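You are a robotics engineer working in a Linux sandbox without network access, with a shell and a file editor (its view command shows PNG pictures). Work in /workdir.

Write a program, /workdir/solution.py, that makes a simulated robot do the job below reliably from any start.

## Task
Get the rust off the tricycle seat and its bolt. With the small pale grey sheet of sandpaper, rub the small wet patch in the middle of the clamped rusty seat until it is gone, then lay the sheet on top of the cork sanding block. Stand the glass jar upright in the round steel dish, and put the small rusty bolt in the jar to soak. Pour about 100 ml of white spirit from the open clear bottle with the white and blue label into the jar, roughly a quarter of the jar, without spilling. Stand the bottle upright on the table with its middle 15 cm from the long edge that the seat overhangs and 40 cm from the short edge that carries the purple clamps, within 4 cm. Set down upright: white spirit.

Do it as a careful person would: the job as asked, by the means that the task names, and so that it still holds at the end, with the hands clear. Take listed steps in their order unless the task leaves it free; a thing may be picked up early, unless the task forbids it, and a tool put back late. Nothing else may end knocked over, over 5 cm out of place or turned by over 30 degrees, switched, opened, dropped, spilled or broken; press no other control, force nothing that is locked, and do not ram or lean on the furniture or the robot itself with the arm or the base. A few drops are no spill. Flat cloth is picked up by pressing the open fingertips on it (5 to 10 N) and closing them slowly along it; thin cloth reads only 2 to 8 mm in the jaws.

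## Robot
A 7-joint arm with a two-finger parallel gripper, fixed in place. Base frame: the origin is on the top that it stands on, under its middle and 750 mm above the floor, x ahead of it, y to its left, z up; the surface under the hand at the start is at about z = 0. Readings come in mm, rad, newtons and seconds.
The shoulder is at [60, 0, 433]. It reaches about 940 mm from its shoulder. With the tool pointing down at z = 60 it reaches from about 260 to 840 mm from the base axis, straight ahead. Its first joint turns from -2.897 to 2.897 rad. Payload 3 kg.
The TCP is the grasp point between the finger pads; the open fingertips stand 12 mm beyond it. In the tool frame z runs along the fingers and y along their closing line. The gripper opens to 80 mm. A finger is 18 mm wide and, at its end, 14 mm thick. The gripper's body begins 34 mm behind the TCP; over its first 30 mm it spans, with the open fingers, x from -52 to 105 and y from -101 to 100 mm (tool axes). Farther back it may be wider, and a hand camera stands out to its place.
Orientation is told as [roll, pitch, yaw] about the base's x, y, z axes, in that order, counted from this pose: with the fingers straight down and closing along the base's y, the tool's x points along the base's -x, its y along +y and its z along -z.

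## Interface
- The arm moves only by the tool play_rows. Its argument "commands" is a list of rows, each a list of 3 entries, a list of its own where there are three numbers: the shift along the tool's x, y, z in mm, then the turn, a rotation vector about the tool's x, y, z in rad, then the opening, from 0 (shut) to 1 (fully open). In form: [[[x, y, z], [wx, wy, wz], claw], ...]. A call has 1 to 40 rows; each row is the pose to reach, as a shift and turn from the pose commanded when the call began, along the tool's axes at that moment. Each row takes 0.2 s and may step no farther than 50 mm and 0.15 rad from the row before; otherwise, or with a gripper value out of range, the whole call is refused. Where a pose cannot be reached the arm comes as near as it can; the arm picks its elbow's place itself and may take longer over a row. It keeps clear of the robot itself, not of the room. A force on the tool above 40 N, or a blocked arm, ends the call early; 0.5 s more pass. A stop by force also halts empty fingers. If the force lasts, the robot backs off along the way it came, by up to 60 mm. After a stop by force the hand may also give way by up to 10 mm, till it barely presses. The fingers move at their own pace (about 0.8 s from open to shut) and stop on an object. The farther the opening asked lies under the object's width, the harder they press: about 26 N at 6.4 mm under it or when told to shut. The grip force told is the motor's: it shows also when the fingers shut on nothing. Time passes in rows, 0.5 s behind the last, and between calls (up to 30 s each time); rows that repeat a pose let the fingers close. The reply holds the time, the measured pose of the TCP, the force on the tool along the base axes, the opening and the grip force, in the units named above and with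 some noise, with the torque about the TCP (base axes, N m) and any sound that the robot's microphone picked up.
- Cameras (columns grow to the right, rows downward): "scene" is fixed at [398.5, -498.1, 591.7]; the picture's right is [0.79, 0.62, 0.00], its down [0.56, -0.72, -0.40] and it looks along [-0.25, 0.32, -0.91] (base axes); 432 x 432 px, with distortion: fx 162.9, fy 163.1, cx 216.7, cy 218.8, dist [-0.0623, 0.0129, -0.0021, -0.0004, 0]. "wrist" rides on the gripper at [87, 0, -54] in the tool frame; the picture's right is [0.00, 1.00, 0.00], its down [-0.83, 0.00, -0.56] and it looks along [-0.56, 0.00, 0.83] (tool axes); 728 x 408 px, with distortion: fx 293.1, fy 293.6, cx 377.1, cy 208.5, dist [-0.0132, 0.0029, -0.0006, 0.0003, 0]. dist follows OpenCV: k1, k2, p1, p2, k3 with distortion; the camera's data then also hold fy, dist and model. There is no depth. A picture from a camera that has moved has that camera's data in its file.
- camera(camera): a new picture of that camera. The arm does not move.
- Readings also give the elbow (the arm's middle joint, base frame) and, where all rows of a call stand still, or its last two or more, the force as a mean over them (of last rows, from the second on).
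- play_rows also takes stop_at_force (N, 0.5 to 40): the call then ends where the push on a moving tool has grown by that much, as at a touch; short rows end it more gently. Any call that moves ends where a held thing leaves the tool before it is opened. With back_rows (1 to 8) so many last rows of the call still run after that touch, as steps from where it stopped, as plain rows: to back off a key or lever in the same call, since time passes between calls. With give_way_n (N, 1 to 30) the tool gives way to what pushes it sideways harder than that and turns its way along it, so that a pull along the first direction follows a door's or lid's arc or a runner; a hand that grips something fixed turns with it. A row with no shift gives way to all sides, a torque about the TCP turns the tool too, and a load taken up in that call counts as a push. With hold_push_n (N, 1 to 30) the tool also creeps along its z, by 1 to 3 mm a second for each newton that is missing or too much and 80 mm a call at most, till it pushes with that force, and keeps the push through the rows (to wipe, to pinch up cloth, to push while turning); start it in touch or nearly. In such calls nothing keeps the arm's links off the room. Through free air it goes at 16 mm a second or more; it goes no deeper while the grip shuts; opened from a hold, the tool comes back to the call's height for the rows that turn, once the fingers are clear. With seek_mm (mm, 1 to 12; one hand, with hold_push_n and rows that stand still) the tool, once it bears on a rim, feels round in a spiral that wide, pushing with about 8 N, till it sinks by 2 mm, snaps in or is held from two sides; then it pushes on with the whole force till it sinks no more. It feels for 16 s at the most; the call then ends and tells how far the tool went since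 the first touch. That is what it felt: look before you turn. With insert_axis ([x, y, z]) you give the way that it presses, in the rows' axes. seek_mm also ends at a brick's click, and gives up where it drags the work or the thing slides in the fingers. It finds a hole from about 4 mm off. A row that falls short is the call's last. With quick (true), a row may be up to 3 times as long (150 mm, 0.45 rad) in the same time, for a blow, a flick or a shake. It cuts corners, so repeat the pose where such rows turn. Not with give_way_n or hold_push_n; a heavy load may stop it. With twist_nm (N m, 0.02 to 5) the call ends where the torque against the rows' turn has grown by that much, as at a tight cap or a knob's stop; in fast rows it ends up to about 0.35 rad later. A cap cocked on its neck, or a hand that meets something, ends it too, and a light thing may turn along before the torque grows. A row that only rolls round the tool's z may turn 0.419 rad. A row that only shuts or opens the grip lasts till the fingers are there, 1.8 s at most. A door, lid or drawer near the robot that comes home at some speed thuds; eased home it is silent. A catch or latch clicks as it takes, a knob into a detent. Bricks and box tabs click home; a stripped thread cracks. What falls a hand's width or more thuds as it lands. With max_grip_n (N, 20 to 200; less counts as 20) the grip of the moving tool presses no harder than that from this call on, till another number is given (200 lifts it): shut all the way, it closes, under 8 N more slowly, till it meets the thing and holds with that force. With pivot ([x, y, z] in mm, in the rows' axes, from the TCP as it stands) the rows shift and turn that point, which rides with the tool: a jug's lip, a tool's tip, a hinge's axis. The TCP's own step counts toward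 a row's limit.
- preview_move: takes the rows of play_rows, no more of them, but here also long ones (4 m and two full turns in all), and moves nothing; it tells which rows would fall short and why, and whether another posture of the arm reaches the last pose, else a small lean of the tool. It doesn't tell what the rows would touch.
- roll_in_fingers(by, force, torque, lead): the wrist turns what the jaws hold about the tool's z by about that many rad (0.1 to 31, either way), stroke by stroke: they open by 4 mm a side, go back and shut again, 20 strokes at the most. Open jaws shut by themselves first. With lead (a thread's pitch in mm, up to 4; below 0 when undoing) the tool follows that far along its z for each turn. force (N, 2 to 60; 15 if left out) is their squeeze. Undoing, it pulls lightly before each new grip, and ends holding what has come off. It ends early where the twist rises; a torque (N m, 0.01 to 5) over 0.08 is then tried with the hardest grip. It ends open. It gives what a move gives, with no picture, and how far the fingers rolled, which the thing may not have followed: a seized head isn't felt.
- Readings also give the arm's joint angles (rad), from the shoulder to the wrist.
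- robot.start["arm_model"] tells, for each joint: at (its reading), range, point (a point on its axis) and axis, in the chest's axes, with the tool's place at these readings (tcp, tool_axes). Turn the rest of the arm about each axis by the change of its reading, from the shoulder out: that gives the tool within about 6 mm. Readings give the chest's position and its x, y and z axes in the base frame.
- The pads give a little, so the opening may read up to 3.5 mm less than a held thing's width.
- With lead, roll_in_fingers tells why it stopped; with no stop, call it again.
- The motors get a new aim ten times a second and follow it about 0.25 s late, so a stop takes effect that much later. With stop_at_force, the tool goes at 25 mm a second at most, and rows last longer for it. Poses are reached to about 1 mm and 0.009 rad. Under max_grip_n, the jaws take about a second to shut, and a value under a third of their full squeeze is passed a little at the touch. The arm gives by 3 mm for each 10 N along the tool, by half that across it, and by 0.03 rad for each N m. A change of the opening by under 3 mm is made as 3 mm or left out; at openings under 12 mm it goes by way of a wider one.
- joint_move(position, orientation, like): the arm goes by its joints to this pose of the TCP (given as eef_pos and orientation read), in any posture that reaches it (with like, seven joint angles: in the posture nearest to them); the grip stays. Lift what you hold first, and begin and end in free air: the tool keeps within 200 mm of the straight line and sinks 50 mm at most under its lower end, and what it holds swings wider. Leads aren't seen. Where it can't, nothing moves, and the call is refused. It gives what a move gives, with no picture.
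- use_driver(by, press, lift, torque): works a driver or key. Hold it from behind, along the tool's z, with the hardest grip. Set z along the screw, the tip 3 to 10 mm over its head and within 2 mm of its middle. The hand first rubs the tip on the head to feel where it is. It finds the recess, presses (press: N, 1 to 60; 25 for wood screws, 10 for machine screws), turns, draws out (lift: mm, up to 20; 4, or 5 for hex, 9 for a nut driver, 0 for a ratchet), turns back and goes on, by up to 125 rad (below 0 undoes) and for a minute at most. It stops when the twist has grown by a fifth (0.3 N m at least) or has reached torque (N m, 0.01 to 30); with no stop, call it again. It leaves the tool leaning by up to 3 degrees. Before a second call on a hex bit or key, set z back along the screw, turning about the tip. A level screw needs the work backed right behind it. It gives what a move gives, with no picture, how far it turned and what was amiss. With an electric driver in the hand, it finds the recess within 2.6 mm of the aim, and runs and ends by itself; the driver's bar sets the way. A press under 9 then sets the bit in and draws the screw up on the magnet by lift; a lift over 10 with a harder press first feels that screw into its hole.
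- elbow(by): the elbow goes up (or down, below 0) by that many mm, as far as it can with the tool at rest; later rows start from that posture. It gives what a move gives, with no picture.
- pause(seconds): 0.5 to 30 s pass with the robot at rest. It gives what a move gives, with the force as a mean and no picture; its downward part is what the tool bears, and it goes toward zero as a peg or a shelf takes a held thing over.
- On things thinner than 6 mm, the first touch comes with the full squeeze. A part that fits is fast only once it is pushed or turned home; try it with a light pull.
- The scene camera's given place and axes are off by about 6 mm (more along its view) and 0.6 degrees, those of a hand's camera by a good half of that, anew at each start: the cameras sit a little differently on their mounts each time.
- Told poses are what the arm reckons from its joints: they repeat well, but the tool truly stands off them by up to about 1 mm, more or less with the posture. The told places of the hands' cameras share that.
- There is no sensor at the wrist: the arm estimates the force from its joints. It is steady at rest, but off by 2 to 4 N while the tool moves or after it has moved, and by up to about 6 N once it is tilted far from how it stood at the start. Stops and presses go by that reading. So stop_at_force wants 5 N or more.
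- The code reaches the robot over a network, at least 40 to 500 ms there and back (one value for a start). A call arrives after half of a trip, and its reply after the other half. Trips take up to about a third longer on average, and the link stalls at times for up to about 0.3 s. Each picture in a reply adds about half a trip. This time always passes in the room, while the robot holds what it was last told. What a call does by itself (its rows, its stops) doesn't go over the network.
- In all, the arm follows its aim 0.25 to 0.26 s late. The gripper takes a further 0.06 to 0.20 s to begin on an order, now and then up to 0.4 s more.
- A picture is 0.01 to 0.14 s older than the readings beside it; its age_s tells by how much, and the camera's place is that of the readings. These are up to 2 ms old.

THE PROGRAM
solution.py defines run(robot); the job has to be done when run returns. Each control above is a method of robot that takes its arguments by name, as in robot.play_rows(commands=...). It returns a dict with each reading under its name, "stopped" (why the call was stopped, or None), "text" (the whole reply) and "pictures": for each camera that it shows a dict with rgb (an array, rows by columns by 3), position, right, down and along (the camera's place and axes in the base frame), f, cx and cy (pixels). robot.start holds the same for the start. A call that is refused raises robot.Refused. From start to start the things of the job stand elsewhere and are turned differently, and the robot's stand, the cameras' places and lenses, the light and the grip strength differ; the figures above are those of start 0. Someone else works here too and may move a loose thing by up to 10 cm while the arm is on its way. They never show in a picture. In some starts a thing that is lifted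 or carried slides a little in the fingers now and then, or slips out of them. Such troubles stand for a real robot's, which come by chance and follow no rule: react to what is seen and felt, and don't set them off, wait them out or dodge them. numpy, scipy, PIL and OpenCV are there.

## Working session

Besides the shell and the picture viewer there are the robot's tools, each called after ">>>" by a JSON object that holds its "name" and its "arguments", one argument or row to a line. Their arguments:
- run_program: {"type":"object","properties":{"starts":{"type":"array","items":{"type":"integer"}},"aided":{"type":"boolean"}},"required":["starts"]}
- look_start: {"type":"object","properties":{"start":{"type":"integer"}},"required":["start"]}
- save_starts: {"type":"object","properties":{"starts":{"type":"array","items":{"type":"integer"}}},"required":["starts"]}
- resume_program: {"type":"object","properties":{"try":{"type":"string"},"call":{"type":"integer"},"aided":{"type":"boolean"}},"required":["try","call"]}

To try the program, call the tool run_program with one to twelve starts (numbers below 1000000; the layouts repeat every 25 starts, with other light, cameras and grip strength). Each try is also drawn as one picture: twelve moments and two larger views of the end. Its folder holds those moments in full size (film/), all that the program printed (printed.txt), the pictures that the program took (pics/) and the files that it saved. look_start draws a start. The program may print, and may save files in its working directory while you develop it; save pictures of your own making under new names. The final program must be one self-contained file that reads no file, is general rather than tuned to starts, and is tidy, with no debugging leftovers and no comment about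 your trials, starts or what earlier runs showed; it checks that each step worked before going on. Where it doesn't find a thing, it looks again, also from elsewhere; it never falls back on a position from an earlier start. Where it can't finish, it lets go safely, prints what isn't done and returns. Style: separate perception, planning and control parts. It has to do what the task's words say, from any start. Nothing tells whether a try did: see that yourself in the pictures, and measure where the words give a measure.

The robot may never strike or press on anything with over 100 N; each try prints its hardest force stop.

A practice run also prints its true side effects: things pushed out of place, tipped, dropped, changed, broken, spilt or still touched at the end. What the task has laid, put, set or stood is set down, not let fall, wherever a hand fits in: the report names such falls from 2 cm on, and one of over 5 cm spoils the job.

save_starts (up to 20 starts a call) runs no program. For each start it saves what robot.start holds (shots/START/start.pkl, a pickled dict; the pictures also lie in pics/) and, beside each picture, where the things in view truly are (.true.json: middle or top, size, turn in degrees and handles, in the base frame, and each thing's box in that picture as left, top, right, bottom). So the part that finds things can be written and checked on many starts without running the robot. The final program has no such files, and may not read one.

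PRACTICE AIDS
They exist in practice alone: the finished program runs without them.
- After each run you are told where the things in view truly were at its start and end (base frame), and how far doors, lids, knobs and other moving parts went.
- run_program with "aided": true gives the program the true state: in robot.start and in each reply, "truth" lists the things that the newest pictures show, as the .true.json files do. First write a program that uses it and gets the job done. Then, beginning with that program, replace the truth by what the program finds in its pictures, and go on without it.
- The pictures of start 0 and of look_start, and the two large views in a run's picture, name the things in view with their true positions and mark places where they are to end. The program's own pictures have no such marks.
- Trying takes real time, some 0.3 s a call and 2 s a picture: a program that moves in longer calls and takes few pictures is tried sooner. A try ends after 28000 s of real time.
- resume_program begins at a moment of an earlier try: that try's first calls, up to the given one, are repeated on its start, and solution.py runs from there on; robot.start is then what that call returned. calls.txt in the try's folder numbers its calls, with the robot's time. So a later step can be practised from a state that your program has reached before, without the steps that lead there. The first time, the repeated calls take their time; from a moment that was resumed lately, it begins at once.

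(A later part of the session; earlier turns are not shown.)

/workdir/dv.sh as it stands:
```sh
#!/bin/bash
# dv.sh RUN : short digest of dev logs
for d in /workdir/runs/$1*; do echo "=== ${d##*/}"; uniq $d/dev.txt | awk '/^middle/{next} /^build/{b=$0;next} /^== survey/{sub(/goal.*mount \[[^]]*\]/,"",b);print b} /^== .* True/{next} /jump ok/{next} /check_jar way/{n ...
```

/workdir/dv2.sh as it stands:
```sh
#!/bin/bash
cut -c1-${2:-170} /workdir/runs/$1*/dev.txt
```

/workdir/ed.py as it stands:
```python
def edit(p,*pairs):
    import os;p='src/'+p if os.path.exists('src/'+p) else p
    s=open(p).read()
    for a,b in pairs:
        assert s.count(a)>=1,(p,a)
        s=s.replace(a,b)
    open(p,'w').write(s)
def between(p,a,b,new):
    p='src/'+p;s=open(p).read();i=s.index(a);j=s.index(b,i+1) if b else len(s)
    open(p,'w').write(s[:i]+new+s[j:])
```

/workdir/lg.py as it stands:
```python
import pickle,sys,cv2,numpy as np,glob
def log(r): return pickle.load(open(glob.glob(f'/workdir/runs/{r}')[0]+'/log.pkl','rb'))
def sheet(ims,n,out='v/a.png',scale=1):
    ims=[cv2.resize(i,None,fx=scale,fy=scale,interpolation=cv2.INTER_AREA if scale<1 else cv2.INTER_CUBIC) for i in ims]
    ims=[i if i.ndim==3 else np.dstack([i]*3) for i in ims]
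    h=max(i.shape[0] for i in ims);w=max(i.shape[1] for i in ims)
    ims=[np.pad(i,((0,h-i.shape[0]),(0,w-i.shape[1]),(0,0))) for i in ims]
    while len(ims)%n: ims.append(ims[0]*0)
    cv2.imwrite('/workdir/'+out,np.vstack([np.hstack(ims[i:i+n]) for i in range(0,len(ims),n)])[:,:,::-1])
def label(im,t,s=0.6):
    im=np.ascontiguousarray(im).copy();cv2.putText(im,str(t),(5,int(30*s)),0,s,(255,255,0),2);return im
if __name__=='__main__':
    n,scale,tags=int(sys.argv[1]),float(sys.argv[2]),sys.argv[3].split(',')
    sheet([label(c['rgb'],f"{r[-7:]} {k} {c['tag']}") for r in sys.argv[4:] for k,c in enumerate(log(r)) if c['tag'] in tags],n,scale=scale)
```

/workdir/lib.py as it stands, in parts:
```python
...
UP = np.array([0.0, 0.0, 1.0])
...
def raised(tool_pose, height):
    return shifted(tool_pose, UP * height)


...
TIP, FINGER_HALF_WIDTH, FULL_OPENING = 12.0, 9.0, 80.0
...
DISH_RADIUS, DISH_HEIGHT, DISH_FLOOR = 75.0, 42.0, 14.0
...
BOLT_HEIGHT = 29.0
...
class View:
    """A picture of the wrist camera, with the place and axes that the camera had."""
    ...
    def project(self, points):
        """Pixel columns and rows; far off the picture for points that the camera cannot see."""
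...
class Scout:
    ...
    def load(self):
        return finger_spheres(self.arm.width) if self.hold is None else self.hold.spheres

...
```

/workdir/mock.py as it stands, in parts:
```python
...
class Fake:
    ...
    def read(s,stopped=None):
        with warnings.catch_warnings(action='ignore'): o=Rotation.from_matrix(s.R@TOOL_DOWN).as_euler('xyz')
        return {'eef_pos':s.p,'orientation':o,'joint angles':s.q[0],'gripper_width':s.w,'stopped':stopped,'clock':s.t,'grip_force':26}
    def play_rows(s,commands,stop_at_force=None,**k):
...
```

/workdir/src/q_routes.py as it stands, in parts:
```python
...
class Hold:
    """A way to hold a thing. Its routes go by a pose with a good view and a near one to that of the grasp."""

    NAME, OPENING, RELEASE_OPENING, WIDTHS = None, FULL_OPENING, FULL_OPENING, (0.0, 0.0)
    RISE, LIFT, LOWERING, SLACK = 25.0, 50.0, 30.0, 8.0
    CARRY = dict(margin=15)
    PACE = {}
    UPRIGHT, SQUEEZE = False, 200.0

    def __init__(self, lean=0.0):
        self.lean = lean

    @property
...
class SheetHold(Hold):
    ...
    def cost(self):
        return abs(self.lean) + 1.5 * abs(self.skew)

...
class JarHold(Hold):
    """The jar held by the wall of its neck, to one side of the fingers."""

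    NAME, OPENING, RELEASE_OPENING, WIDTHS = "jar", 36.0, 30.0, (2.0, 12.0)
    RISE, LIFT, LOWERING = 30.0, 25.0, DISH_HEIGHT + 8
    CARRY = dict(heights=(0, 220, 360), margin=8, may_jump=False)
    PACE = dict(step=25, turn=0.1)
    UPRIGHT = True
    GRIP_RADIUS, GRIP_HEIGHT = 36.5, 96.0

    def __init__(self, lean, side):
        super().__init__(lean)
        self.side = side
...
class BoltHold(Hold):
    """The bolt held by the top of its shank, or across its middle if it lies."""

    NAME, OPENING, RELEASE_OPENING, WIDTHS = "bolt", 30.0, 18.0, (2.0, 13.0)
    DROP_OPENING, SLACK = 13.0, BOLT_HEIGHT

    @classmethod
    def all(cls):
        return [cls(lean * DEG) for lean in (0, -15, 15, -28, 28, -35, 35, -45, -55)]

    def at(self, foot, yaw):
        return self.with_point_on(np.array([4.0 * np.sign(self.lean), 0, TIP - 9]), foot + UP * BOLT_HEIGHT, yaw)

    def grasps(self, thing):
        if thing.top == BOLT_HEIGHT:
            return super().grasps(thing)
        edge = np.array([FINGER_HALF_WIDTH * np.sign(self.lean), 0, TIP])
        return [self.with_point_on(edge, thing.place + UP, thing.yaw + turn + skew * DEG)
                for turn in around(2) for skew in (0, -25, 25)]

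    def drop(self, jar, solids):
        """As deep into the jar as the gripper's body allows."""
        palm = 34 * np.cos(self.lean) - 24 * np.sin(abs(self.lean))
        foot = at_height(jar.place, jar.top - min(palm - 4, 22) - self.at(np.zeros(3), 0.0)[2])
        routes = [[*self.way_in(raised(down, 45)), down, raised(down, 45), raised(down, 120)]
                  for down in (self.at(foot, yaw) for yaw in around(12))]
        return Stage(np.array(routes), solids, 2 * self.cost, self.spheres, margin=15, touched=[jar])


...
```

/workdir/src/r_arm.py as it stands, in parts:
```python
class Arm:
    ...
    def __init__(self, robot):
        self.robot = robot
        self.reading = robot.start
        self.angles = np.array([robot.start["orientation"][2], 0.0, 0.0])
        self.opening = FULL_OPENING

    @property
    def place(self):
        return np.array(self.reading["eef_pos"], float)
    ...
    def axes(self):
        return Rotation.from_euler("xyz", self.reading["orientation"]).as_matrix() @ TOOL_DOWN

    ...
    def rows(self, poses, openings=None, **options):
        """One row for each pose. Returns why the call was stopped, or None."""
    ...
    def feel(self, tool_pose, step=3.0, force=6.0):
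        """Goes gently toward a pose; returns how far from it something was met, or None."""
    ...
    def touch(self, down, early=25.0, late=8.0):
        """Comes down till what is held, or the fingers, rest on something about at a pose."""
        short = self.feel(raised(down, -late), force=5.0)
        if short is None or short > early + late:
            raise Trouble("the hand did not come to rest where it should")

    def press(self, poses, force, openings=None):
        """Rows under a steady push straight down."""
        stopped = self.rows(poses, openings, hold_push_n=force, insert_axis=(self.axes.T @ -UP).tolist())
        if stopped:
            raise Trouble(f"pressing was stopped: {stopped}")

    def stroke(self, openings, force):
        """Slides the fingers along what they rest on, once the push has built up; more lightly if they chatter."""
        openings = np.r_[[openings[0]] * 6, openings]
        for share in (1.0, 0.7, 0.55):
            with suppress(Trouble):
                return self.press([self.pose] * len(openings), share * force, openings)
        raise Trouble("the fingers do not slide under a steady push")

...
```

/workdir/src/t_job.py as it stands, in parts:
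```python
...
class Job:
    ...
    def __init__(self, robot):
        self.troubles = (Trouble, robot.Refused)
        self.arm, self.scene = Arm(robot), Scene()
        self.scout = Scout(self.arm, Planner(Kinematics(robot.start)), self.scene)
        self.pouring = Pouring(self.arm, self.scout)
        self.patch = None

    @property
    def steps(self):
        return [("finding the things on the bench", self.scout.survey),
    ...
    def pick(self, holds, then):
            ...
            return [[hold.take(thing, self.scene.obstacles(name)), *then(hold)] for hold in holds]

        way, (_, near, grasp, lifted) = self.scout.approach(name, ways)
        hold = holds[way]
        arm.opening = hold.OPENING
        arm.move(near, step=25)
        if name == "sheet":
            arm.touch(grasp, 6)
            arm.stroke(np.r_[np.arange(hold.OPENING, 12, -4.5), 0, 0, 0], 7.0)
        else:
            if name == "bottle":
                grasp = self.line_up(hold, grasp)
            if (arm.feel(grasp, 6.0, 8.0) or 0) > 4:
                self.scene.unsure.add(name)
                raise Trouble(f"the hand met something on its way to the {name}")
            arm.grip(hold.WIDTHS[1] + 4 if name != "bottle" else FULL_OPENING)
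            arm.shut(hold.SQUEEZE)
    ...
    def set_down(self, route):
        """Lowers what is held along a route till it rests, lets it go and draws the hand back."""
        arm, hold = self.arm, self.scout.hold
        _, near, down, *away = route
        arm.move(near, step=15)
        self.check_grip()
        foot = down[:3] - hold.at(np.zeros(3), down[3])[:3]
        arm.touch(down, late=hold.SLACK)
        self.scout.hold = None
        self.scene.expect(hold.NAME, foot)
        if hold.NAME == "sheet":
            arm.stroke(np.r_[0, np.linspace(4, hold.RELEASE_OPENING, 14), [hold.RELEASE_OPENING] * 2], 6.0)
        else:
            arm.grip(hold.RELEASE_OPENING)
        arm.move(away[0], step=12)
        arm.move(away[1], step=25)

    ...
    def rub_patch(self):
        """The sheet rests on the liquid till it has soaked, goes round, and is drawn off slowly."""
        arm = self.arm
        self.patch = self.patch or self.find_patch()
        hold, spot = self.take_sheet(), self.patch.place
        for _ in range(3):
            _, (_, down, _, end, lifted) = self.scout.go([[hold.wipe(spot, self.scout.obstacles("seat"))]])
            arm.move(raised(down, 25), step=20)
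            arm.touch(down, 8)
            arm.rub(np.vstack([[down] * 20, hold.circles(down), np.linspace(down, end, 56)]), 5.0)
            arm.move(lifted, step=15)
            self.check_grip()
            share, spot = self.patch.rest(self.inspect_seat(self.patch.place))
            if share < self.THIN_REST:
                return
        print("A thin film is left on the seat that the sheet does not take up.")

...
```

```bash
cd /workdir && ./dv2.sh 059 160 | grep -v touch
```

```text
  jump ok off 78 sink 0 len 269 dq 0.02
#0 patch [-619.3  239.3] 1147 0.58
#1 look sheet [-439.6   -0.4    0. ] [0.93, 0.07, -0.39] err 0.5
4slow 84-13/23 z13 mv2
4fast 79-22/22 z19 mv1
2.5slow 71-20/22 z21 mv1
5.5fast 68-7/22 z18 mv4
4slow 68-6/23 z15 mv3
4fast 69-15/22 z20 mv2
2.5slow 67-6/23 z18 mv4
5.5fast 67-6/22 z9 mv4
4slow 66-2/23 z13 mv4
4fast 65-2/23 z11 mv4
2.5slow 65-2/23 z11 mv4
5.5fast 66-6/24 z10 mv4
```

```bash
cd /workdir && export OMP_NUM_THREADS=1 OPENBLAS_NUM_THREADS=1 && python - <<'E'
from ed import *
edit('r_arm.py',('''        self.opening = FULL_OPENING

    @property''','''        self.opening = FULL_OPENING
        self.idle_push = 0.0

    @property'''),
('''        short = self.feel(raised(down, -late), force=5.0)
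''','''        self.idle_push = self.reading["force"][2]
        short = self.feel(raised(down, -late), force=5.0)
'''),
('''        """Rows under a steady push straight down."""
        stopped = self.rows(poses, openings, hold_push_n=force, insert_axis=(self.axes.T @ -UP).tolist())''',
'''        """Rows under a steady push straight down, counted from what the arm read in free air before the touch."""
        push = float(np.clip(self.idle_push + force, 1, 12))
        stopped = self.rows(poses, openings, hold_push_n=push, insert_axis=(self.axes.T @ -UP).tolist())'''),
('[openings[0]] * 6','[openings[0]] * 5'),('more lightly if they chatter','more lightly if they bounce'))
edit('t_job.py',('0, 0, 0], 7.0)','0, 0, 0], next(self.pinch_pushes))'),('''        self.patch = None

''','''        self.patch = None
        self.pinch_pushes = itertools.cycle((4.5, 6.5, 3.0))

'''),('* 2], 6.0)','* 2], 5.0)'),('arm.touch(down, late=hold.SLACK)','arm.touch(down, *hold.SLACK)'),('end, 56)]), 5.0)','end, 56)]), 4.5)'))
edit('q_routes.py',('RISE, LIFT, LOWERING, SLACK = 25.0, 50.0, 30.0, 8.0','RISE, LIFT, LOWERING, SLACK = 25.0, 50.0, 30.0, (25.0, 8.0)'),
('DROP_OPENING, SLACK = 13.0, BOLT_HEIGHT','DROP_OPENING, SLACK = 13.0, (25.0, BOLT_HEIGHT)'),
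('RISE, LIFT, LOWERING = 30.0, 25.0, DISH_HEIGHT + 8','RISE, LIFT, LOWERING, SLACK = 30.0, 25.0, DISH_HEIGHT + 8, (15.0, 8.0)'),
('return abs(self.lean) + 1.5 * abs(self.skew)','return 2 * abs(self.lean) + 1.3 * abs(self.skew)'))
edit('mock.py',("'grip_force':26}","'grip_force':26,'force':[0,0,0]}"))
edit('dv.sh',("/^  touch/{if($2>-3&&$2<4.5)next}","/^  stroke/{next} /^  touch/{if($2>-3&&$2<4.5)next}"))
E
python build.py; printf 'import sys;sys.path.insert(0,"/workdir")\nfrom devrun import run\n' > solution.py; time python mock.py $(seq 0 24)
```

```text
multiprocessing.pool.RemoteTraceback: 
"""
Traceback (most recent call last):
  File "/workdir/mock.py", line 67, in one
    try: step()
         ~~~~^^
  File "/workdir/lib.py", line 2297, in pour
    self.check_jar(hold)
    ~~~~~~~~~~~~~~^^^^^^
  File "/workdir/lib.py", line 2285, in check_jar
    hold.refit(view)
    ~~~~~~~~~~^^^^^^
  File "/workdir/lib.py", line 1617, in refit
    bottle, score = fit_bottle(view, self.bottle, self.PLAY)
                    ~~~~~~~~~~^^^^^^^^^^^^^^^^^^^^^^^^^^^^^^
  File "/workdir/lib.py", line 775, in fit_bottle
    pictures = {spread: edge_picture(view, 0.02, spread) for spread in (6.0, 3.0, 1.5, 1.0)}
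                        ~~~~~~~~~~~~^^^^^^^^^^^^^^^^^^^^
  File "/workdir/lib.py", line 722, in edge_picture
    down, right = np.gradient(blur(view.shade, 1.0))
                                   ^^^^^^^^^^
AttributeError: 'NoneType' object has no attribute 'shade'
"""

The above exception was the direct cause of the following exception:

Traceback (most recent call last):
  File "/workdir/mock.py", line 73, in <module>
    for o in p.imap(one,sys.argv[1:]): print(o,flush=True)
             ~~~~~~^^^^^^^^^^^^^^^^^^
AttributeError: 'NoneType' object has no attribute 'shade'

real	1m5.143s
user	2m4.815s
sys	0m3.346s
```

```bash
cd /workdir && export OMP_NUM_THREADS=1 OPENBLAS_NUM_THREADS=1 && echo "BottleHold.refit=lambda s,v:None" >> mock_hooks.py && cat mock_hooks.py && (time python mock.py $(seq 0 24)) > v/mock.txt 2>&1; cat v/mock.txt
```

```text
job.inspect_seat=seat
sc.look_for=lambda n,*a:sc.things[n]
vars(sc).setdefault("vacated",{})
def gauge(tilts,least,most):
    for t in tilts: job.pouring.tip(t)
    return (140. if job.pouring.full is None else 42.),1
job.pouring.gauge=gauge

class FakePatch:
    place=W(-619,239,16)
    def rest(s,v): return 0,s.place
def find_patch(): seat(W(-630,235,16));return FakePatch()
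job.find_patch=find_patch
BottleHold.refit=lambda s,v:None
Still running in the background as job /tmp/bash_jobs.1000/f8b881657eef (pid 11986).
```

```bash
cd /workdir && cat v/mock.txt
```

```text
0 61s sim249 ease0.41 rub_p:.... lay_s:. stand:5!1.3.. soak_:.3! pour:j..!lip131 stand:.
1 73s sim205 ease0.20 rub_p:.... lay_s:. stand:4.3.. soak_:5!5! pour:j..!lip131 stand:.
2 131s sim230 ease0.43 rub_p:.18!j!. lay_s:. stand:... soak_:.. pour:..!lip131 stand:.
3 44s sim218 ease0.56 rub_p:.... lay_s:. stand:.2.. soak_:.5! pour:j..!lip131 stand:.
4 48s sim108 ease0.53 rub_p:.1... lay_s:j. stand:.?4.FAIL(there is no clear way for the arm)
5 56s sim204 ease0.36 rub_p:.... lay_s:. stand:4.3.. soak_:5.5! pour:j..!lip131 stand:.
6 45s sim214 ease0.44 rub_p:.... lay_s:. stand:.2.. soak_:.3j! pour:j..!lip131 stand:.
7 51s sim216 ease0.47 rub_p:.... lay_s:. stand:1.2.. soak_:1.3! pour:j..!lip131 stand:.
8 66s sim214 ease0.23 rub_p:.2j!.. lay_s:. stand:1.6.. soak_:.8j! pour:j..!lip131 stand:.
9 53s sim207 ease0.53 rub_p:.... lay_s:. stand:.3.. soak_:.3! pour:j..!lip131 stand:.
10 44s sim227 ease0.34 rub_p:.5!.. lay_s:. stand:.2.. soak_:.1! pour:j..!lip131 stand:.
11 73s sim204 ease0.61 rub_p:.... lay_s:. stand:.6.. soak_:1.7! pour:j..!lip131 stand:.
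12 62s sim241 ease0.28 rub_p:.... lay_s:. stand:3.6.. soak_:5.3! pour:j..!lip131 stand:.
13 74s sim217 ease0.28 rub_p:.... lay_s:j. stand:.3.. soak_:.5! pour:j..!lip131 stand:.
14 62s sim199 ease0.26 rub_p:.... lay_s:. stand:.3.. soak_:1.5! pour:j..!lip131 stand:.
15 81s sim215 ease0.80 rub_p:.4..j. lay_s:. stand:.2.. soak_:.1. pour:j..!lip131 stand:.
16 50s sim206 ease0.20 rub_p:.... lay_s:. stand:.1.. soak_:.1. pour:j..!lip131 stand:.
17 53s sim200 ease0.41 rub_p:.1... lay_s:. stand:.3.. soak_:.3! pour:j..!lip131 stand:.
18 72s sim208 ease0.32 rub_p:.... lay_s:. stand:.2.. soak_:.5! pour:j..!lip131 stand:.
19 51s sim210 ease0.56 rub_p:.... lay_s:. stand:.3.. soak_:.3! pour:j..!lip131 stand:.
20 73s sim205 ease0.48 rub_p:.... lay_s:. stand:.6.. soak_:1.5! pour:j..!lip131 stand:.
21 12s sim94 ease1.00 rub_p:.7!.. lay_s:.FAIL(the sheet does not lie well on the block)
22 55s sim216 ease0.50 rub_p:.... lay_s:. stand:.2.. soak_:.2. pour:..!lip131 stand:.
23 63s sim207 ease0.21 rub_p:.5!.. lay_s:. stand:.4.. soak_:.6! pour:..!lip131 stand:.
24 32s sim208 ease0.34 rub_p:.!.. lay_s:. stand:... soak_:.. pour:j..!lip131 stand:.

real	12m37.409s
user	24m0.383s
sys	0m25.406s
```

>>> {"name": "run_program", "arguments": {
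  "starts": [200,183,212,179,197],
  "aided": true
}}

```text
start 200: the program ran to its end; ended at 657 s after 223 calls; force stops 5, the hardest at 40 N; side effects: none; picture: runs/060_start200/film.png
truly, at the start (base frame, mm): sandpaper middle [354.0, -184.0, 1.0], its own corners [[360.0, -138.0, 0.0], [315.0, -209.0, 0.0], [347.0, -229.0, 0.0], [392.0, -158.0, 0.0]], 100% lying open; sanding block middle [455.0, -281.0, 15.0], turned -117.0 degrees; glass jar middle [332.0, 158.0, 50.0], turned -11.0 degrees; steel parts dish middle [156.0, -243.0, 21.0], turned 32.0 degrees; white spirit bottle middle [367.0, -418.0, 122.0], turned 123.0 degrees; work table top [43.0, -495.0, 0.0], turned -135.0 degrees; tricycle seat middle [632.0, -208.0, 8.0], turned -135.0 degrees
truly, at the end (base frame, mm): sandpaper middle [458.0, -279.0, 34.0], its own corners [[459.0, -321.0, 39.0], [491.0, -253.0, 34.0], [457.0, -236.0, 35.0], [426.0, -304.0, 37.0]], 100% lying open; sanding block middle [454.0, -280.0, 15.0], turned -117.0 degrees; glass jar middle [158.0, -242.0, 64.0], turned -121.0 degrees; steel parts dish middle [156.0, -242.0, 21.0], turned 33.0 degrees; white spirit bottle middle [356.0, -354.0, 122.0], turned 48.0 degrees; work table top [43.0, -495.0, 0.0], turned -135.0 degrees; cordless drill middle [44.0, -423.0, 146.0], turned -135.0 degrees; battery pack middle [64.0, -403.0, 28.0], turned -135.0 degrees; cordless drill gear slider middle [51.0, -416.0, 238.0], slid to 0.0 (shut 0.0, open 14.0); work lamp middle [189.0, -539.0, 142.0], turned 43.0 degrees; lamp head middle [194.0, -535.0, 218.0], turned to 0.0 degrees (shut -30.0, open 30.0); battery pack middle [189.0, -539.0, 28.0], turned 43.0 degrees; cordless drill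 wire brush middle [-58.0, -525.0, 202.0], turned to 0.0 degrees (shut 0.0, open 360.0); tricycle step plate middle [39.0, -605.0, 14.0], turned -135.0 degrees; grey primer spray can middle [165.0, -667.0, 90.0], turned -125.0 degrees; grey primer can cap middle [165.0, -667.0, 186.0], turned -125.0 degrees
truly, parts that move: lamp head turns from -30 (shut) to 30 (open) degrees: 0 at the start, 0 to 0 on the way, 0 at the end; cordless drill gear slider slides from 0 (shut) to 14 (open) mm: 0 at the start, 0 to 0 on the way, 0 at the end; lamp button slides from 0 (shut) to 4 (open) mm: -0 at the start, -0 to -0 on the way, -0 at the end; cordless drill wire brush turns from 0 (shut) to 360 (open) degrees: 0 at the start, 0 to 0 on the way, 0 at the end; side clamp release lever turns from 0 (shut) to 12 (open) degrees: -0 at the start, -0 to -0 on the way, -0 at the end; corner clamp release lever turns from 0 (shut) to 12 (open) degrees: -0 at the start, -0 to -0 on the way, -0 at the end; side clamp jaw slides from 0 (shut) to 195 (open) mm: 45.6 at the start, 45.6 to 45.6 on the way, 45.6 at the end; corner clamp jaw slides from 0 (shut) to 195 (open) mm: 45.6 at the start, 45.6 to 45.6 on the way, 45.6 at the end
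Trouble: the sheet is not in the fingers
Trouble: the fingers do not slide under a steady push
The job is done.

start 183: the program ran to its end; ended at 605 s after 195 calls; force stops 0; side effects: none; picture: runs/060_start183/film.png
truly, at the start (base frame, mm): sandpaper middle [380.0, 270.0, 1.0], its own corners [[352.0, 307.0, 0.0], [371.0, 225.0, 0.0], [408.0, 233.0, 0.0], [389.0, 315.0, 0.0]], 100% lying open; sanding block middle [529.0, 287.0, 15.0], turned -30.0 degrees; glass jar middle [163.0, 320.0, 50.0], turned 25.0 degrees; steel parts dish middle [211.0, 146.0, 21.0], turned -99.0 degrees; rusty bolt middle [438.0, 260.0, 15.0], turned 88.0 degrees; white spirit bottle middle [358.0, 168.0, 122.0], turned -115.0 degrees; work table top [380.0, -170.0, 0.0], turned -90.0 degrees; lamp head middle [515.0, -91.0, 218.0], turned to 0.0 degrees (shut -30.0, open 30.0); lamp button middle [516.0, -74.0, 145.0], slid to -0.0 (shut 0.0, open 4.0); cordless drill middle [330.0, -118.0, 146.0], turned -90.0 degrees; work lamp middle [515.0, -98.0, 142.0], turned 88.0 degrees
truly, at the end (base frame, mm): sandpaper middle [519.0, 287.0, 34.0], its own corners [[483.0, 298.0, 37.0], [546.0, 254.0, 35.0], [557.0, 290.0, 32.0], [504.0, 320.0, 36.0]], 86% lying open; sanding block middle [527.0, 287.0, 15.0], turned -30.0 degrees; glass jar middle [225.0, 152.0, 64.0], turned 100.0 degrees; steel parts dish middle [211.0, 146.0, 21.0], turned -99.0 degrees; white spirit bottle middle [495.0, 156.0, 122.0], turned -47.0 degrees; work table top [380.0, -170.0, 0.0], turned -90.0 degrees; cordless drill middle [330.0, -118.0, 146.0], turned -90.0 degrees; battery pack middle [330.0, -90.0, 28.0], turned -90.0 degrees; work lamp middle [515.0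, -98.0, 142.0], turned 88.0 degrees; lamp head middle [515.0, -91.0, 218.0], turned to 0.0 degrees (shut -30.0, open 30.0); battery pack middle [515.0, -98.0, 28.0], turned 88.0 degrees; cordless drill wire brush middle [330.0, -263.0, 202.0], turned to 0.0 degrees (shut 0.0, open 360.0)
truly, parts that move: lamp head turns from -30 (shut) to 30 (open) degrees: 0 at the start, 0 to 0 on the way, 0 at the end; lamp button slides from 0 (shut) to 4 (open) mm: -0 at the start, -0 to -0 on the way, -0 at the end; cordless drill gear slider slides from 0 (shut) to 14 (open) mm: 0 at the start, 0 to 0 on the way, 0 at the end; cordless drill reversing slider slides from 0 (shut) to 6 (open) mm: 0 at the start, 0 to 0 on the way, 0 at the end; cordless drill wire brush turns from 0 (shut) to 360 (open) degrees: 0 at the start, 0 to 0 on the way, 0 at the end; side clamp release lever turns from 0 (shut) to 12 (open) degrees: -0 at the start, -0 to -0 on the way, -0 at the end; corner clamp release lever turns from 0 (shut) to 12 (open) degrees: -0 at the start, -0 to -0 on the way, -0 at the end; side clamp jaw slides from 0 (shut) to 195 (open) mm: 45.6 at the start, 45.6 to 45.6 on the way, 45.6 at the end
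Trouble: the hand met something on its way to the jar
The job is done.

start 212: the program ran to its end; ended at 598 s after 186 calls; force stops 0; side effects: none; picture: runs/060_start212/film.png
truly, at the start (base frame, mm): sandpaper middle [380.0, 70.0, 1.0], its own corners [[352.0, 107.0, 0.0], [371.0, 25.0, 0.0], [408.0, 33.0, 0.0], [389.0, 115.0, 0.0]], 100% lying open; sanding block middle [470.0, 56.0, 15.0], turned 13.0 degrees; glass jar middle [107.0, 275.0, 50.0], turned -153.0 degrees; steel parts dish middle [168.0, -203.0, 21.0], turned -82.0 degrees; white spirit bottle middle [498.0, -163.0, 122.0], turned -175.0 degrees; cordless drill gear slider middle [330.0, -308.0, 238.0], slid to 0.0 (shut 0.0, open 14.0); lamp head middle [515.0, -291.0, 218.0], turned to 0.0 degrees (shut -30.0, open 30.0); cordless drill middle [330.0, -318.0, 146.0], turned -90.0 degrees; lamp button middle [516.0, -274.0, 145.0], slid to -0.0 (shut 0.0, open 4.0); cordless drill wire brush middle [330.0, -463.0, 202.0], turned to 0.0 degrees (shut 0.0, open 360.0); work lamp middle [515.0, -298.0, 142.0], turned 88.0 degrees; grey primer can cap middle [588.0, -405.0, 186.0], turned -80.0 degrees; battery pack middle [330.0, -290.0, 28.0], turned -90.0 degrees; red paint can cap middle [592.0, -490.0, 186.0], turned -105.0 degrees; battery pack middle [515.0, -298.0, 28.0], turned 88.0 degrees; wing nut middle [455.0, -382.0, 28.0], turned -90.0 degrees
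truly, at the end (base frame, mm): sandpaper middle [476.0, 54.0, 35.0], its own corners [[510.0, 80.0, 38.0], [433.0, 63.0, 36.0], [443.0, 26.0, 36.0], [517.0, 42.0, 37.0]], 100% lying open; sanding block middle [470.0, 56.0, 15.0], turned 13.0 degrees; glass jar middle [177.0, -219.0, 64.0], turned 102.0 degrees; steel parts dish middle [168.0, -203.0, 21.0], turned -81.0 degrees; white spirit bottle middle [502.0, -49.0, 122.0], turned 150.0 degrees; work table top [380.0, -370.0, 0.0], turned -90.0 degrees; cordless drill middle [330.0, -318.0, 146.0], turned -90.0 degrees; cordless drill reversing slider middle [333.0, -299.0, 158.0], slid to 0.0 (shut 0.0, open 6.0); cordless drill trigger middle [330.0, -323.0, 154.0], slid to -0.0 (shut 0.0, open 9.0); cordless drill gear slider middle [330.0, -308.0, 238.0], slid to 0.0 (shut 0.0, open 14.0); battery pack middle [330.0, -290.0, 28.0], turned -90.0 degrees; wire brush middle [172.0, -445.0, 20.0], turned -90.0 degrees; flat screwdriver middle [225.0, -450.0, 15.0], turned 92.0 degrees; cotton rag middle [-21.0, -400.0, 4.0], its own corners [[36.0, -303.0, 12.0], [75.0, -461.0, 3.0], [-77.0, -502.0, 3.0], [-116.0, -340.0, 3.0]], 100% lying open; cordless drill wire brush middle [330.0, -463.0, 202.0], turned to 0.0 degrees (shut 0.0, open 360.0); wing nut middle [455.0, -382.0, 28.0], turned -90.0 degrees
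truly, parts that move: cordless drill gear slider slides from 0 (shut) to 14 (open) mm: 0 at the start, 0 to 0 on the way, 0 at the end; lamp head turns from -30 (shut) to 30 (open) degrees: 0 at the start, 0 to 0 on the way, 0 at the end; lamp button slides from 0 (shut) to 4 (open) mm: -0 at the start, -0 to -0 on the way, -0 at the end; cordless drill wire brush turns from 0 (shut) to 360 (open) degrees: 0 at the start, 0 to 0 on the way, 0 at the end; cordless drill reversing slider slides from 0 (shut) to 6 (open) mm: 0 at the start, 0 to 0 on the way, 0 at the end; side clamp release lever turns from 0 (shut) to 12 (open) degrees: -0 at the start, -0 to -0 on the way, -0 at the end; side clamp jaw slides from 0 (shut) to 195 (open) mm: 45.6 at the start, 45.6 to 45.6 on the way, 45.6 at the end; corner clamp release lever turns from 0 (shut) to 12 (open) degrees: -0 at the start, -0 to -0 on the way, -0 at the end
The job is done.

start 179: the program ran to its end; ended at 973 s after 252 calls; force stops 3, the hardest at 40 N; side effects: none; picture: runs/060_start179/film.png
truly, at the start (base frame, mm): sandpaper middle [219.0, 318.0, 1.0], its own corners [[173.0, 324.0, 0.0], [245.0, 280.0, 0.0], [265.0, 312.0, 0.0], [194.0, 357.0, 0.0]], 100% lying open; sanding block middle [505.0, 350.0, 15.0], turned -40.0 degrees; glass jar middle [59.0, 293.0, 50.0], turned 114.0 degrees; steel parts dish middle [249.0, -7.0, 21.0], turned -148.0 degrees; rusty bolt middle [268.0, 339.0, 15.0], turned -3.0 degrees; white spirit bottle middle [368.0, 373.0, 122.0], turned 39.0 degrees; work table top [530.0, 7.0, 0.0], turned -45.0 degrees
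truly, at the end (base frame, mm): sandpaper middle [493.0, 342.0, 32.0], its own corners [[460.0, 370.0, 30.0], [492.0, 299.0, 33.0], [526.0, 314.0, 33.0], [495.0, 386.0, 30.0]], 100% lying open; sanding block middle [504.0, 349.0, 15.0], turned -40.0 degrees; glass jar middle [268.0, -6.0, 64.0], turned 57.0 degrees; steel parts dish middle [249.0, -7.0, 21.0], turned -148.0 degrees; white spirit bottle middle [395.0, 319.0, 122.0], turned -141.0 degrees; work table top [530.0, 7.0, 0.0], turned -45.0 degrees; cordless drill reversing slider middle [447.0, 24.0, 158.0], slid to 0.0 (shut 0.0, open 6.0); cordless drill middle [458.0, 9.0, 146.0], turned -45.0 degrees; cordless drill trigger middle [462.0, 5.0, 154.0], slid to -0.0 (shut 0.0, open 9.0); battery pack middle [438.0, 28.0, 28.0], turned -45.0 degrees; cordless drill gear slider middle [451.0, 16.0, 238.0], slid to 0.0 (shut 0.0, open 14.0); cotton rag middle [268.0, -298.0, 4.0], its own corners [[240.0, -188.0, 12.0], [379.0, -273.0, 3.0], [301.0, -409.0, 3.0], [158.0, -322.0, 3.0]], 100% lying open; wire brush middle [436.0, -193.0, 20.0], turned -45.0 degrees; flat screwdriver middle [477.0, -159.0, 15.0], turned 137.0 degrees; cordless drill wire brush middle [560.0, -93.0, 202.0], turned to 0.0 degrees (shut 0.0, open 360.0); wing nut middle [592.0, 52.0, 28.0], turned -45.0 degrees
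truly, parts that move: cordless drill gear slider slides from 0 (shut) to 14 (open) mm: 0 at the start, 0 to 0 on the way, 0 at the end; lamp head turns from -30 (shut) to 30 (open) degrees: 0 at the start, 0 to 0 on the way, 0 at the end; lamp button slides from 0 (shut) to 4 (open) mm: -0 at the start, -0 to -0 on the way, -0 at the end; cordless drill wire brush turns from 0 (shut) to 360 (open) degrees: 0 at the start, 0 to 0 on the way, 0 at the end; side clamp release lever turns from 0 (shut) to 12 (open) degrees: -0 at the start, -0 to -0 on the way, -0 at the end; corner clamp release lever turns from 0 (shut) to 12 (open) degrees: -0 at the start, -0 to -0 on the way, -0 at the end; side clamp jaw slides from 0 (shut) to 195 (open) mm: 45.6 at the start, 45.6 to 45.6 on the way, 45.6 at the end; corner clamp jaw slides from 0 (shut) to 195 (open) mm: 45.6 at the start, 45.6 to 45.6 on the way, 45.6 at the end
Trouble: the sheet is not in the fingers
Trouble: the sheet is not where it is looked for
The job is done.

start 197: the program ran to its end; ended at 527 s after 180 calls; force stops 0; side effects: none; picture: runs/060_start197/film.png
truly, at the start (base frame, mm): sandpaper middle [380.0, 270.0, 1.0], its own corners [[352.0, 307.0, 0.0], [371.0, 225.0, 0.0], [408.0, 233.0, 0.0], [389.0, 315.0, 0.0]], 100% lying open; sanding block middle [598.0, 291.0, 15.0], turned 20.0 degrees; glass jar middle [134.0, 421.0, 50.0], turned -6.0 degrees; steel parts dish middle [197.0, 250.0, 21.0], turned -2.0 degrees; rusty bolt middle [319.0, 316.0, 15.0], turned -110.0 degrees; white spirit bottle middle [591.0, 72.0, 122.0], turned 29.0 degrees; work table top [380.0, -170.0, 0.0], turned -90.0 degrees
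truly, at the end (base frame, mm): sandpaper middle [605.0, 290.0, 34.0], its own corners [[575.0, 259.0, 33.0], [647.0, 286.0, 35.0], [634.0, 322.0, 35.0], [563.0, 295.0, 33.0]], 100% lying open; sanding block middle [598.0, 291.0, 15.0], turned 20.0 degrees; glass jar middle [200.0, 253.0, 64.0], turned -16.0 degrees; steel parts dish middle [197.0, 250.0, 21.0], turned -2.0 degrees; white spirit bottle middle [498.0, 154.0, 122.0], turned -14.0 degrees; work table top [380.0, -170.0, 0.0], turned -90.0 degrees; side bar clamp middle [467.0, 545.0, -112.0], turned -77.0 degrees; side clamp release lever middle [458.0, 583.0, -40.0], turned to -0.0 degrees (shut 0.0, open 12.0); battery pack middle [330.0, -90.0, 28.0], turned -90.0 degrees; cordless drill middle [330.0, -118.0, 146.0], turned -90.0 degrees; side clamp jaw middle [459.0, 577.0, -72.0], slid to 45.6 (shut 0.0, open 195.0)
truly, parts that move: lamp head turns from -30 (shut) to 30 (open) degrees: 0 at the start, 0 to 0 on the way, 0 at the end; cordless drill gear slider slides from 0 (shut) to 14 (open) mm: 0 at the start, 0 to 0 on the way, 0 at the end; lamp button slides from 0 (shut) to 4 (open) mm: -0 at the start, -0 to -0 on the way, -0 at the end; cordless drill reversing slider slides from 0 (shut) to 6 (open) mm: 0 at the start, 0 to 0 on the way, 0 at the end; cordless drill wire brush turns from 0 (shut) to 360 (open) degrees: 0 at the start, 0 to 0 on the way, 0 at the end; side clamp release lever turns from 0 (shut) to 12 (open) degrees: -0 at the start, -0 to -0 on the way, -0 at the end; corner clamp release lever turns from 0 (shut) to 12 (open) degrees: -0 at the start, -0 to -0 on the way, -0 at the end; side clamp jaw slides from 0 (shut) to 195 (open) mm: 45.6 at the start, 45.6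 to 45.6 on the way, 45.6 at the end
The job is done.
```

```bash
cd /workdir; ./dv.sh 060 130 | grep -v gauge; grep -h -E "touch|stroke" runs/060*/dev.txt | cut -c1-90 | head -60 | paste - - 
```

```text
=== 060_start179
 choose raised NoWay('there is no clear way for the arm') in survey/views_along/go
build True 73s [0.56, 0.85, 0.52, 1.04, 0.79, 0.95] ['1.7', '1.7', '1.7', '0.5', '1.7', '1.8'] 
#24 patch [-619. 241.7] 1094 0.4
 pick raised Trouble('the sheet is not in the fingers') in rub_patch/take_sheet
 STOP stopped in row 1: the force on the tool passed its limit at 40 N (the readings are from after the stop); the commanded p rec
#26 look sheet None [0.51] 
#27 look sheet [-435.7 -0.5 0. ] [0.63] err 3.7
#28 look sheet None [0.56] 
#29 look sheet None [0.53] 
#30 look sheet [-435.7 -0.5 0. ] [0.62] err 3.7
#31 look sheet None [0.57] 
#32 look sheet None [0.53] 
#33 look sheet [-442.8 -2.3 0. ] [0.67] err 5.1
#34 look sheet None [0.56] 
#35 look sheet [-442.8 -2.3 0. ] [0.65] err 5.1
#36 look sheet None [0.55] 
#37 look sheet [-442.8 -2.3 0. ] [0.65] err 5.1
#38 look sheet None [0.56] 
#39 look sheet [-442.8 -2.3 0. ] [0.65] err 5.1
 pick raised Trouble('the sheet is not where it is looked for') in rub_patch/take_sheet
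#40 look sheet None [0.53] 
#41 look sheet None [0.6] 
#42 look sheet [-435.7 -0.5 0. ] [0.65] err 3.7
 STOP stopped in row 5: the force on the tool passed its limit at 40 N (the readings are from after the stop); the commanded p rub
 STOP stopped in row 12: the force on the tool passed its limit at 40 N (the readings are from after the stop); the commanded rub_
held sheet w 1.9 grip 20.5 t 528.3
#44 rest 0.34 [-611.9 248.2]
 plan approach way0 J mark -0.09 lean 0 0s
#47 look sheet [-265.6 213.7 30. ] [0.8, 1.04] err 3.8
held jar w 5.1 grip 20.7 t 660.1
held bolt w 5.0 grip 19.8 t 698.0
 plan approach way3 mark -0.74 lean -28 3s
held bottle w 70.8 grip 19.2 t 771.9
 plan pour way1 mark -0.11 lean 90 2s
 plan look_from way1 J mark -0.03 lean 28 1s
=== 060_start183
build True 78s [0.47, 0.75, 0.58, 1.16, 0.84, 0.91] ['1.1', '1.8', '3.6', '1.8', '2.8', '1.8'] 
#26 patch [-620. 242.2] 1161 0.58
held sheet w 3.6 grip 3.9 t 185.1
#28 rest 0.15 [-627.7 232.8]
#31 look sheet [-453.9 132.9 30. ] [0.74, 0.82, 0.44] err 6.9
 pick raised Trouble('the hand met something on its way to the jar') in stand_jar
held jar w 5.9 grip 26.4 t 364.4
held bolt w 5.0 grip 26.1 t 399.2
 plan approach way8 mark -0.99 lean -55 3s
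#39 look jar None [0.29, 0.27] 
held bottle w 70.6 grip 25.7 t 468.6
=== 060_start197
build True 78s [0.61, 0.83, 0.56, 1.03, 0.77, 0.88] ['0.1', '1.5', '2.4', '2.5', '1.0', '1.4'] 
#26 patch [-618.6 241.5] 1143 0.58
held sheet w 2.1 grip 24.0 t 190.3
#28 rest 0.19 [-612.6 247.5]
#31 look sheet [-463.3 229.6 30. ] [0.71, 0.98, 0.3] err 5.7
held jar w 5.5 grip 24.1 t 298.6
 touch 5.1 w 4.4 F [0.8, 1.1, -1.9] -> [-0.2, 0.3, -2.3]
held bolt w 5.2 grip 24.8 t 329.7
held bottle w 71.4 grip 23.7 t 383.5
=== 060_start200
build True 78s [0.62, 0.88, 0.37, 1.2, 0.8, 0.94] ['1.4', '1.9', '0.5', '3.2', '2.8', '1.2'] {'jar'}
#27 patch [-619.7 238.2] 1139 0.53
 pick raised Trouble('the sheet is not in the fingers') in rub_patch/take_sheet
 STOP stopped in row 1: the force on the tool passed its limit at 40 N (the readings are from after the stop); the commanded p rec
 STOP stopped in row 4: the force on the tool passed its limit at 40 N (the readings are from after the stop); the commanded p rub
 STOP stopped in row 14: the force on the tool passed its limit at 40 N (the readings are from after the stop); the commanded rub_
 STOP stopped in row 7: the force on the tool passed its limit at 40 N (the readings are from after the stop); the commanded p rub
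 pick raised Trouble('the fingers do not slide under a steady push') in rub_patch/take_sheet
 STOP stopped in row 17: the force on the tool passed its limit at 40 N (the readings are from after the stop); the commanded rub_
held sheet w 1.9 grip 39.1 t 269.6
#32 rest 0.34 [-611.3 247.9]
#35 look sheet [-442.3 138.6 30. ] [0.79, 0.97, 0.19] err 4.6
 choose raised NoWay('there is no clear way for the arm') in stand_jar/make_room/can_go
 plan approach way5 mark -0.24 lean -35 5s
held bolt w 5.0 grip 39.1 t 381.0
held jar w 5.3 grip 38.7 t 425.1
held bolt w 5.0 grip 38.7 t 463.2
held bottle w 71.3 grip 21.3 t 518.7
=== 060_start212
build True 77s [0.56, 0.82, 0.43, 1.09, 0.81, 0.95] ['1.0', '1.0', '0.6', '1.6', '1.4', '1.3'] 
#26 patch [-614.9 239.6] 1008 0.48
held sheet w 2.3 grip 20.0 t 191.6
#28 rest 0.28 [-617.8 238.2]
#29 look block [-421.2 91.4 0. ] [1.33] err 5.0
#30 look block [-422.4 91.4 0. ] [1.15] err 3.9
held jar w 5.5 grip 20.5 t 310.5
held bolt w 5.3 grip 19.8 t 355.5
held bottle w 70.4 grip 19.3 t 428.3
 touch 6.5 w 69.7 F [1.8, 2.5, -2.0] -> [2.3, 2.6, -2.1]
  touch 1.6 w 50.0 F [0.2, 0.3, -0.2] -> [1.0, 0.3, 1.2]	  stroke w 0.0 F [-0.7, -1.5, 10.7] z 13.3
  touch 1.7 w 50.2 F [0.2, -0.3, 0.0] -> [0.8, 0.3, -1.5]	  STOP stopped in row 5: the force on the tool passed its limit at 40 N (the readings are 
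  STOP stopped in row 12: the force on the tool passed its limit at 40 N (the readings are	  stroke w 1.9 F [0.1, 0.4, 0.0] z 13.5
  touch 1.8 w 1.9 F [0.4, 0.7, -0.4] -> [0.5, 0.5, 0.7]	  touch 1.9 w 1.9 F [0.3, -0.7, 0.4] -> [1.5, -0.5, 1.0]
  stroke w 55.1 F [0.0, 0.1, 4.6] z 43.5	  touch 1.2 w 5.1 F [1.2, 1.2, -3.5] -> [1.5, 1.1, 3.2]
  touch -1.3 w 70.1 F [4.8, 0.2, -0.3] -> [4.5, 1.2, 1.3]	  touch 1.6 w 50.1 F [-1.3, 0.2, 0.9] -> [-1.8, 0.5, 0.8]
  stroke w 3.6 F [-1.0, 0.3, 0.7] z 13.9	  touch 2.3 w 3.6 F [-1.7, 0.3, 0.6] -> [-0.6, -0.1, 0.9]
  touch 2.3 w 3.4 F [-1.7, 0.6, 0.1] -> [-1.6, 1.2, 1.4]	  stroke w 55.7 F [-1.3, -0.4, 4.9] z 43.8
  touch -0.2 w 5.9 F [0.4, -0.3, -2.4] -> [-3.4, 0.3, 0.5]	  touch -1.3 w 69.7 F [0.2, 0.7, 1.1] -> [0.4, 0.3, 4.1]
  touch 1.8 w 50.0 F [0.5, 0.0, 0.0] -> [1.4, 0.9, 0.2]	  stroke w 2.1 F [-2.5, -3.3, 12.4] z 13.7
  touch 1.9 w 2.1 F [-0.2, -1.5, 0.5] -> [-0.7, -0.1, 0.2]	  touch 2.3 w 2.1 F [0.1, -1.3, -0.8] -> [-0.4, -1.6, 1.9]
  stroke w 55.6 F [0.2, -0.8, 4.4] z 43.7	  touch 5.1 w 4.4 F [0.8, 1.1, -1.9] -> [-0.2, 0.3, -2.3]
  touch 2.8 w 69.1 F [1.1, 0.2, 2.5] -> [1.0, 0.3, 2.7]	  touch 1.5 w 49.9 F [0.0, -0.5, 0.7] -> [1.0, -0.5, 0.1]
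  stroke w 0.0 F [-0.7, -0.1, 2.9] z 13.5	  touch 1.7 w 49.6 F [0.5, 0.8, 1.2] -> [-0.2, 0.3, 2.2]
  STOP stopped in row 4: the force on the tool passed its limit at 40 N (the readings are 	  STOP stopped in row 14: the force on the tool passed its limit at 40 N (the readings are
  STOP stopped in row 7: the force on the tool passed its limit at 40 N (the readings are 	  stroke raised Trouble('the fingers do not slide under a steady push') in rub_patch/take_
  touch 1.5 w 50.2 F [0.1, 1.7, 2.0] -> [-0.1, 0.5, 1.3]	  STOP stopped in row 17: the force on the tool passed its limit at 40 N (the readings are
  stroke w 1.9 F [-0.9, -0.4, 3.9] z 13.6	  touch 1.7 w 1.9 F [0.1, -0.6, 1.7] -> [0.4, 0.0, 1.8]
  touch 2.5 w 1.9 F [0.8, -0.5, 1.6] -> [-0.3, -1.0, 2.9]	  stroke w 55.5 F [-0.1, -1.4, 5.5] z 43.3
  touch 0.6 w 5.0 F [0.7, 0.0, 2.5] -> [0.1, 0.8, 1.9]	  touch -0.4 w 5.0 F [-1.3, 0.9, -1.3] -> [0.6, 0.3, 1.7]
  touch -2.2 w 71.3 F [-2.0, -0.8, -1.2] -> [-0.3, -0.9, -0.5]	  touch 1.1 w 49.9 F [-0.4, 1.6, 0.1] -> [0.2, -1.3, 1.1]
  stroke w 2.3 F [0.8, 0.5, 3.7] z 13.1	  touch 2.9 w 2.3 F [-0.3, -1.6, 0.0] -> [0.6, 0.9, 1.5]
  touch 2.3 w 2.3 F [-0.1, 1.7, 1.1] -> [0.9, 1.1, 0.3]	  stroke w 55.4 F [1.8, 0.8, 5.3] z 44.1
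  touch -0.1 w 5.5 F [2.3, -0.2, -3.0] -> [0.1, -0.6, -1.9]	  touch 6.5 w 69.7 F [1.8, 2.5, -2.0] -> [2.3, 2.6, -2.1]
```

```bash
cd /workdir && export OMP_NUM_THREADS=1 OPENBLAS_NUM_THREADS=1 && cat > shc.py <<'E'
"""shc.py run:idx ... : crops round the true sheet"""
import sys,pickle,glob
from lib import *
from lg import sheet,label
ims=[]
for a in sys.argv[1:]:
    r,ks=a.split(':');run=glob.glob(f'runs/{r}*')[0]
    for k in ks.split(','):
        c=pickle.load(open(f'{run}/log/{int(k):03d}.pkl','rb'));v=View(c,c['tcp'],c['axes'],c['width']);t=[t for t in c['truth'] or [] if t['name']=='sandpaper']
        x,y=v.project(np.array([t[0]['centre']]))[0] if t else (377,300)
        im=cv2.resize(cv2.getRectSubPix(np.asarray(c['rgb'],np.uint8),(220,150),(x,y)),(330,225),interpolation=cv2.INTER_CUBIC)
        ims.append(label(im,f"{r[-3:]}#{k} "+(f"z{t[0]['top_z']} {t[0]['lies_open']}" if t else ''),0.45))
sheet(ims,4,scale=1)
E
python shc.py 060_start179:25,26,27,42,44 060_start200:28,29,30,31,32 060_start183:27,28; grep -E "look sheet|plan" runs/060_start200/dev.txt | head -8 | cut -c1-100
```

```text
#28 look sheet [-440.5   -1.     0. ] [0.94, 0.29] err 1.1
#29 look sheet [-434.9   -7.3    0. ] [0.85, 0.58] err 1.7
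#30 look sheet [-434.    -6.4    0. ] [0.93, 0.21] err 0.8
#31 look sheet [-434.9   -9.1    0. ] [0.79, 0.25] err 1.2
#35 look sheet [-442.3  138.6   30. ] [0.79, 0.97, 0.19] err 4.6
  plan approach way5  mark -0.24 lean -35 5s
  plan let_go way1  mark 1.33 lean -35 2s
  plan approach way2  mark 0.89 lean -25 15s
```

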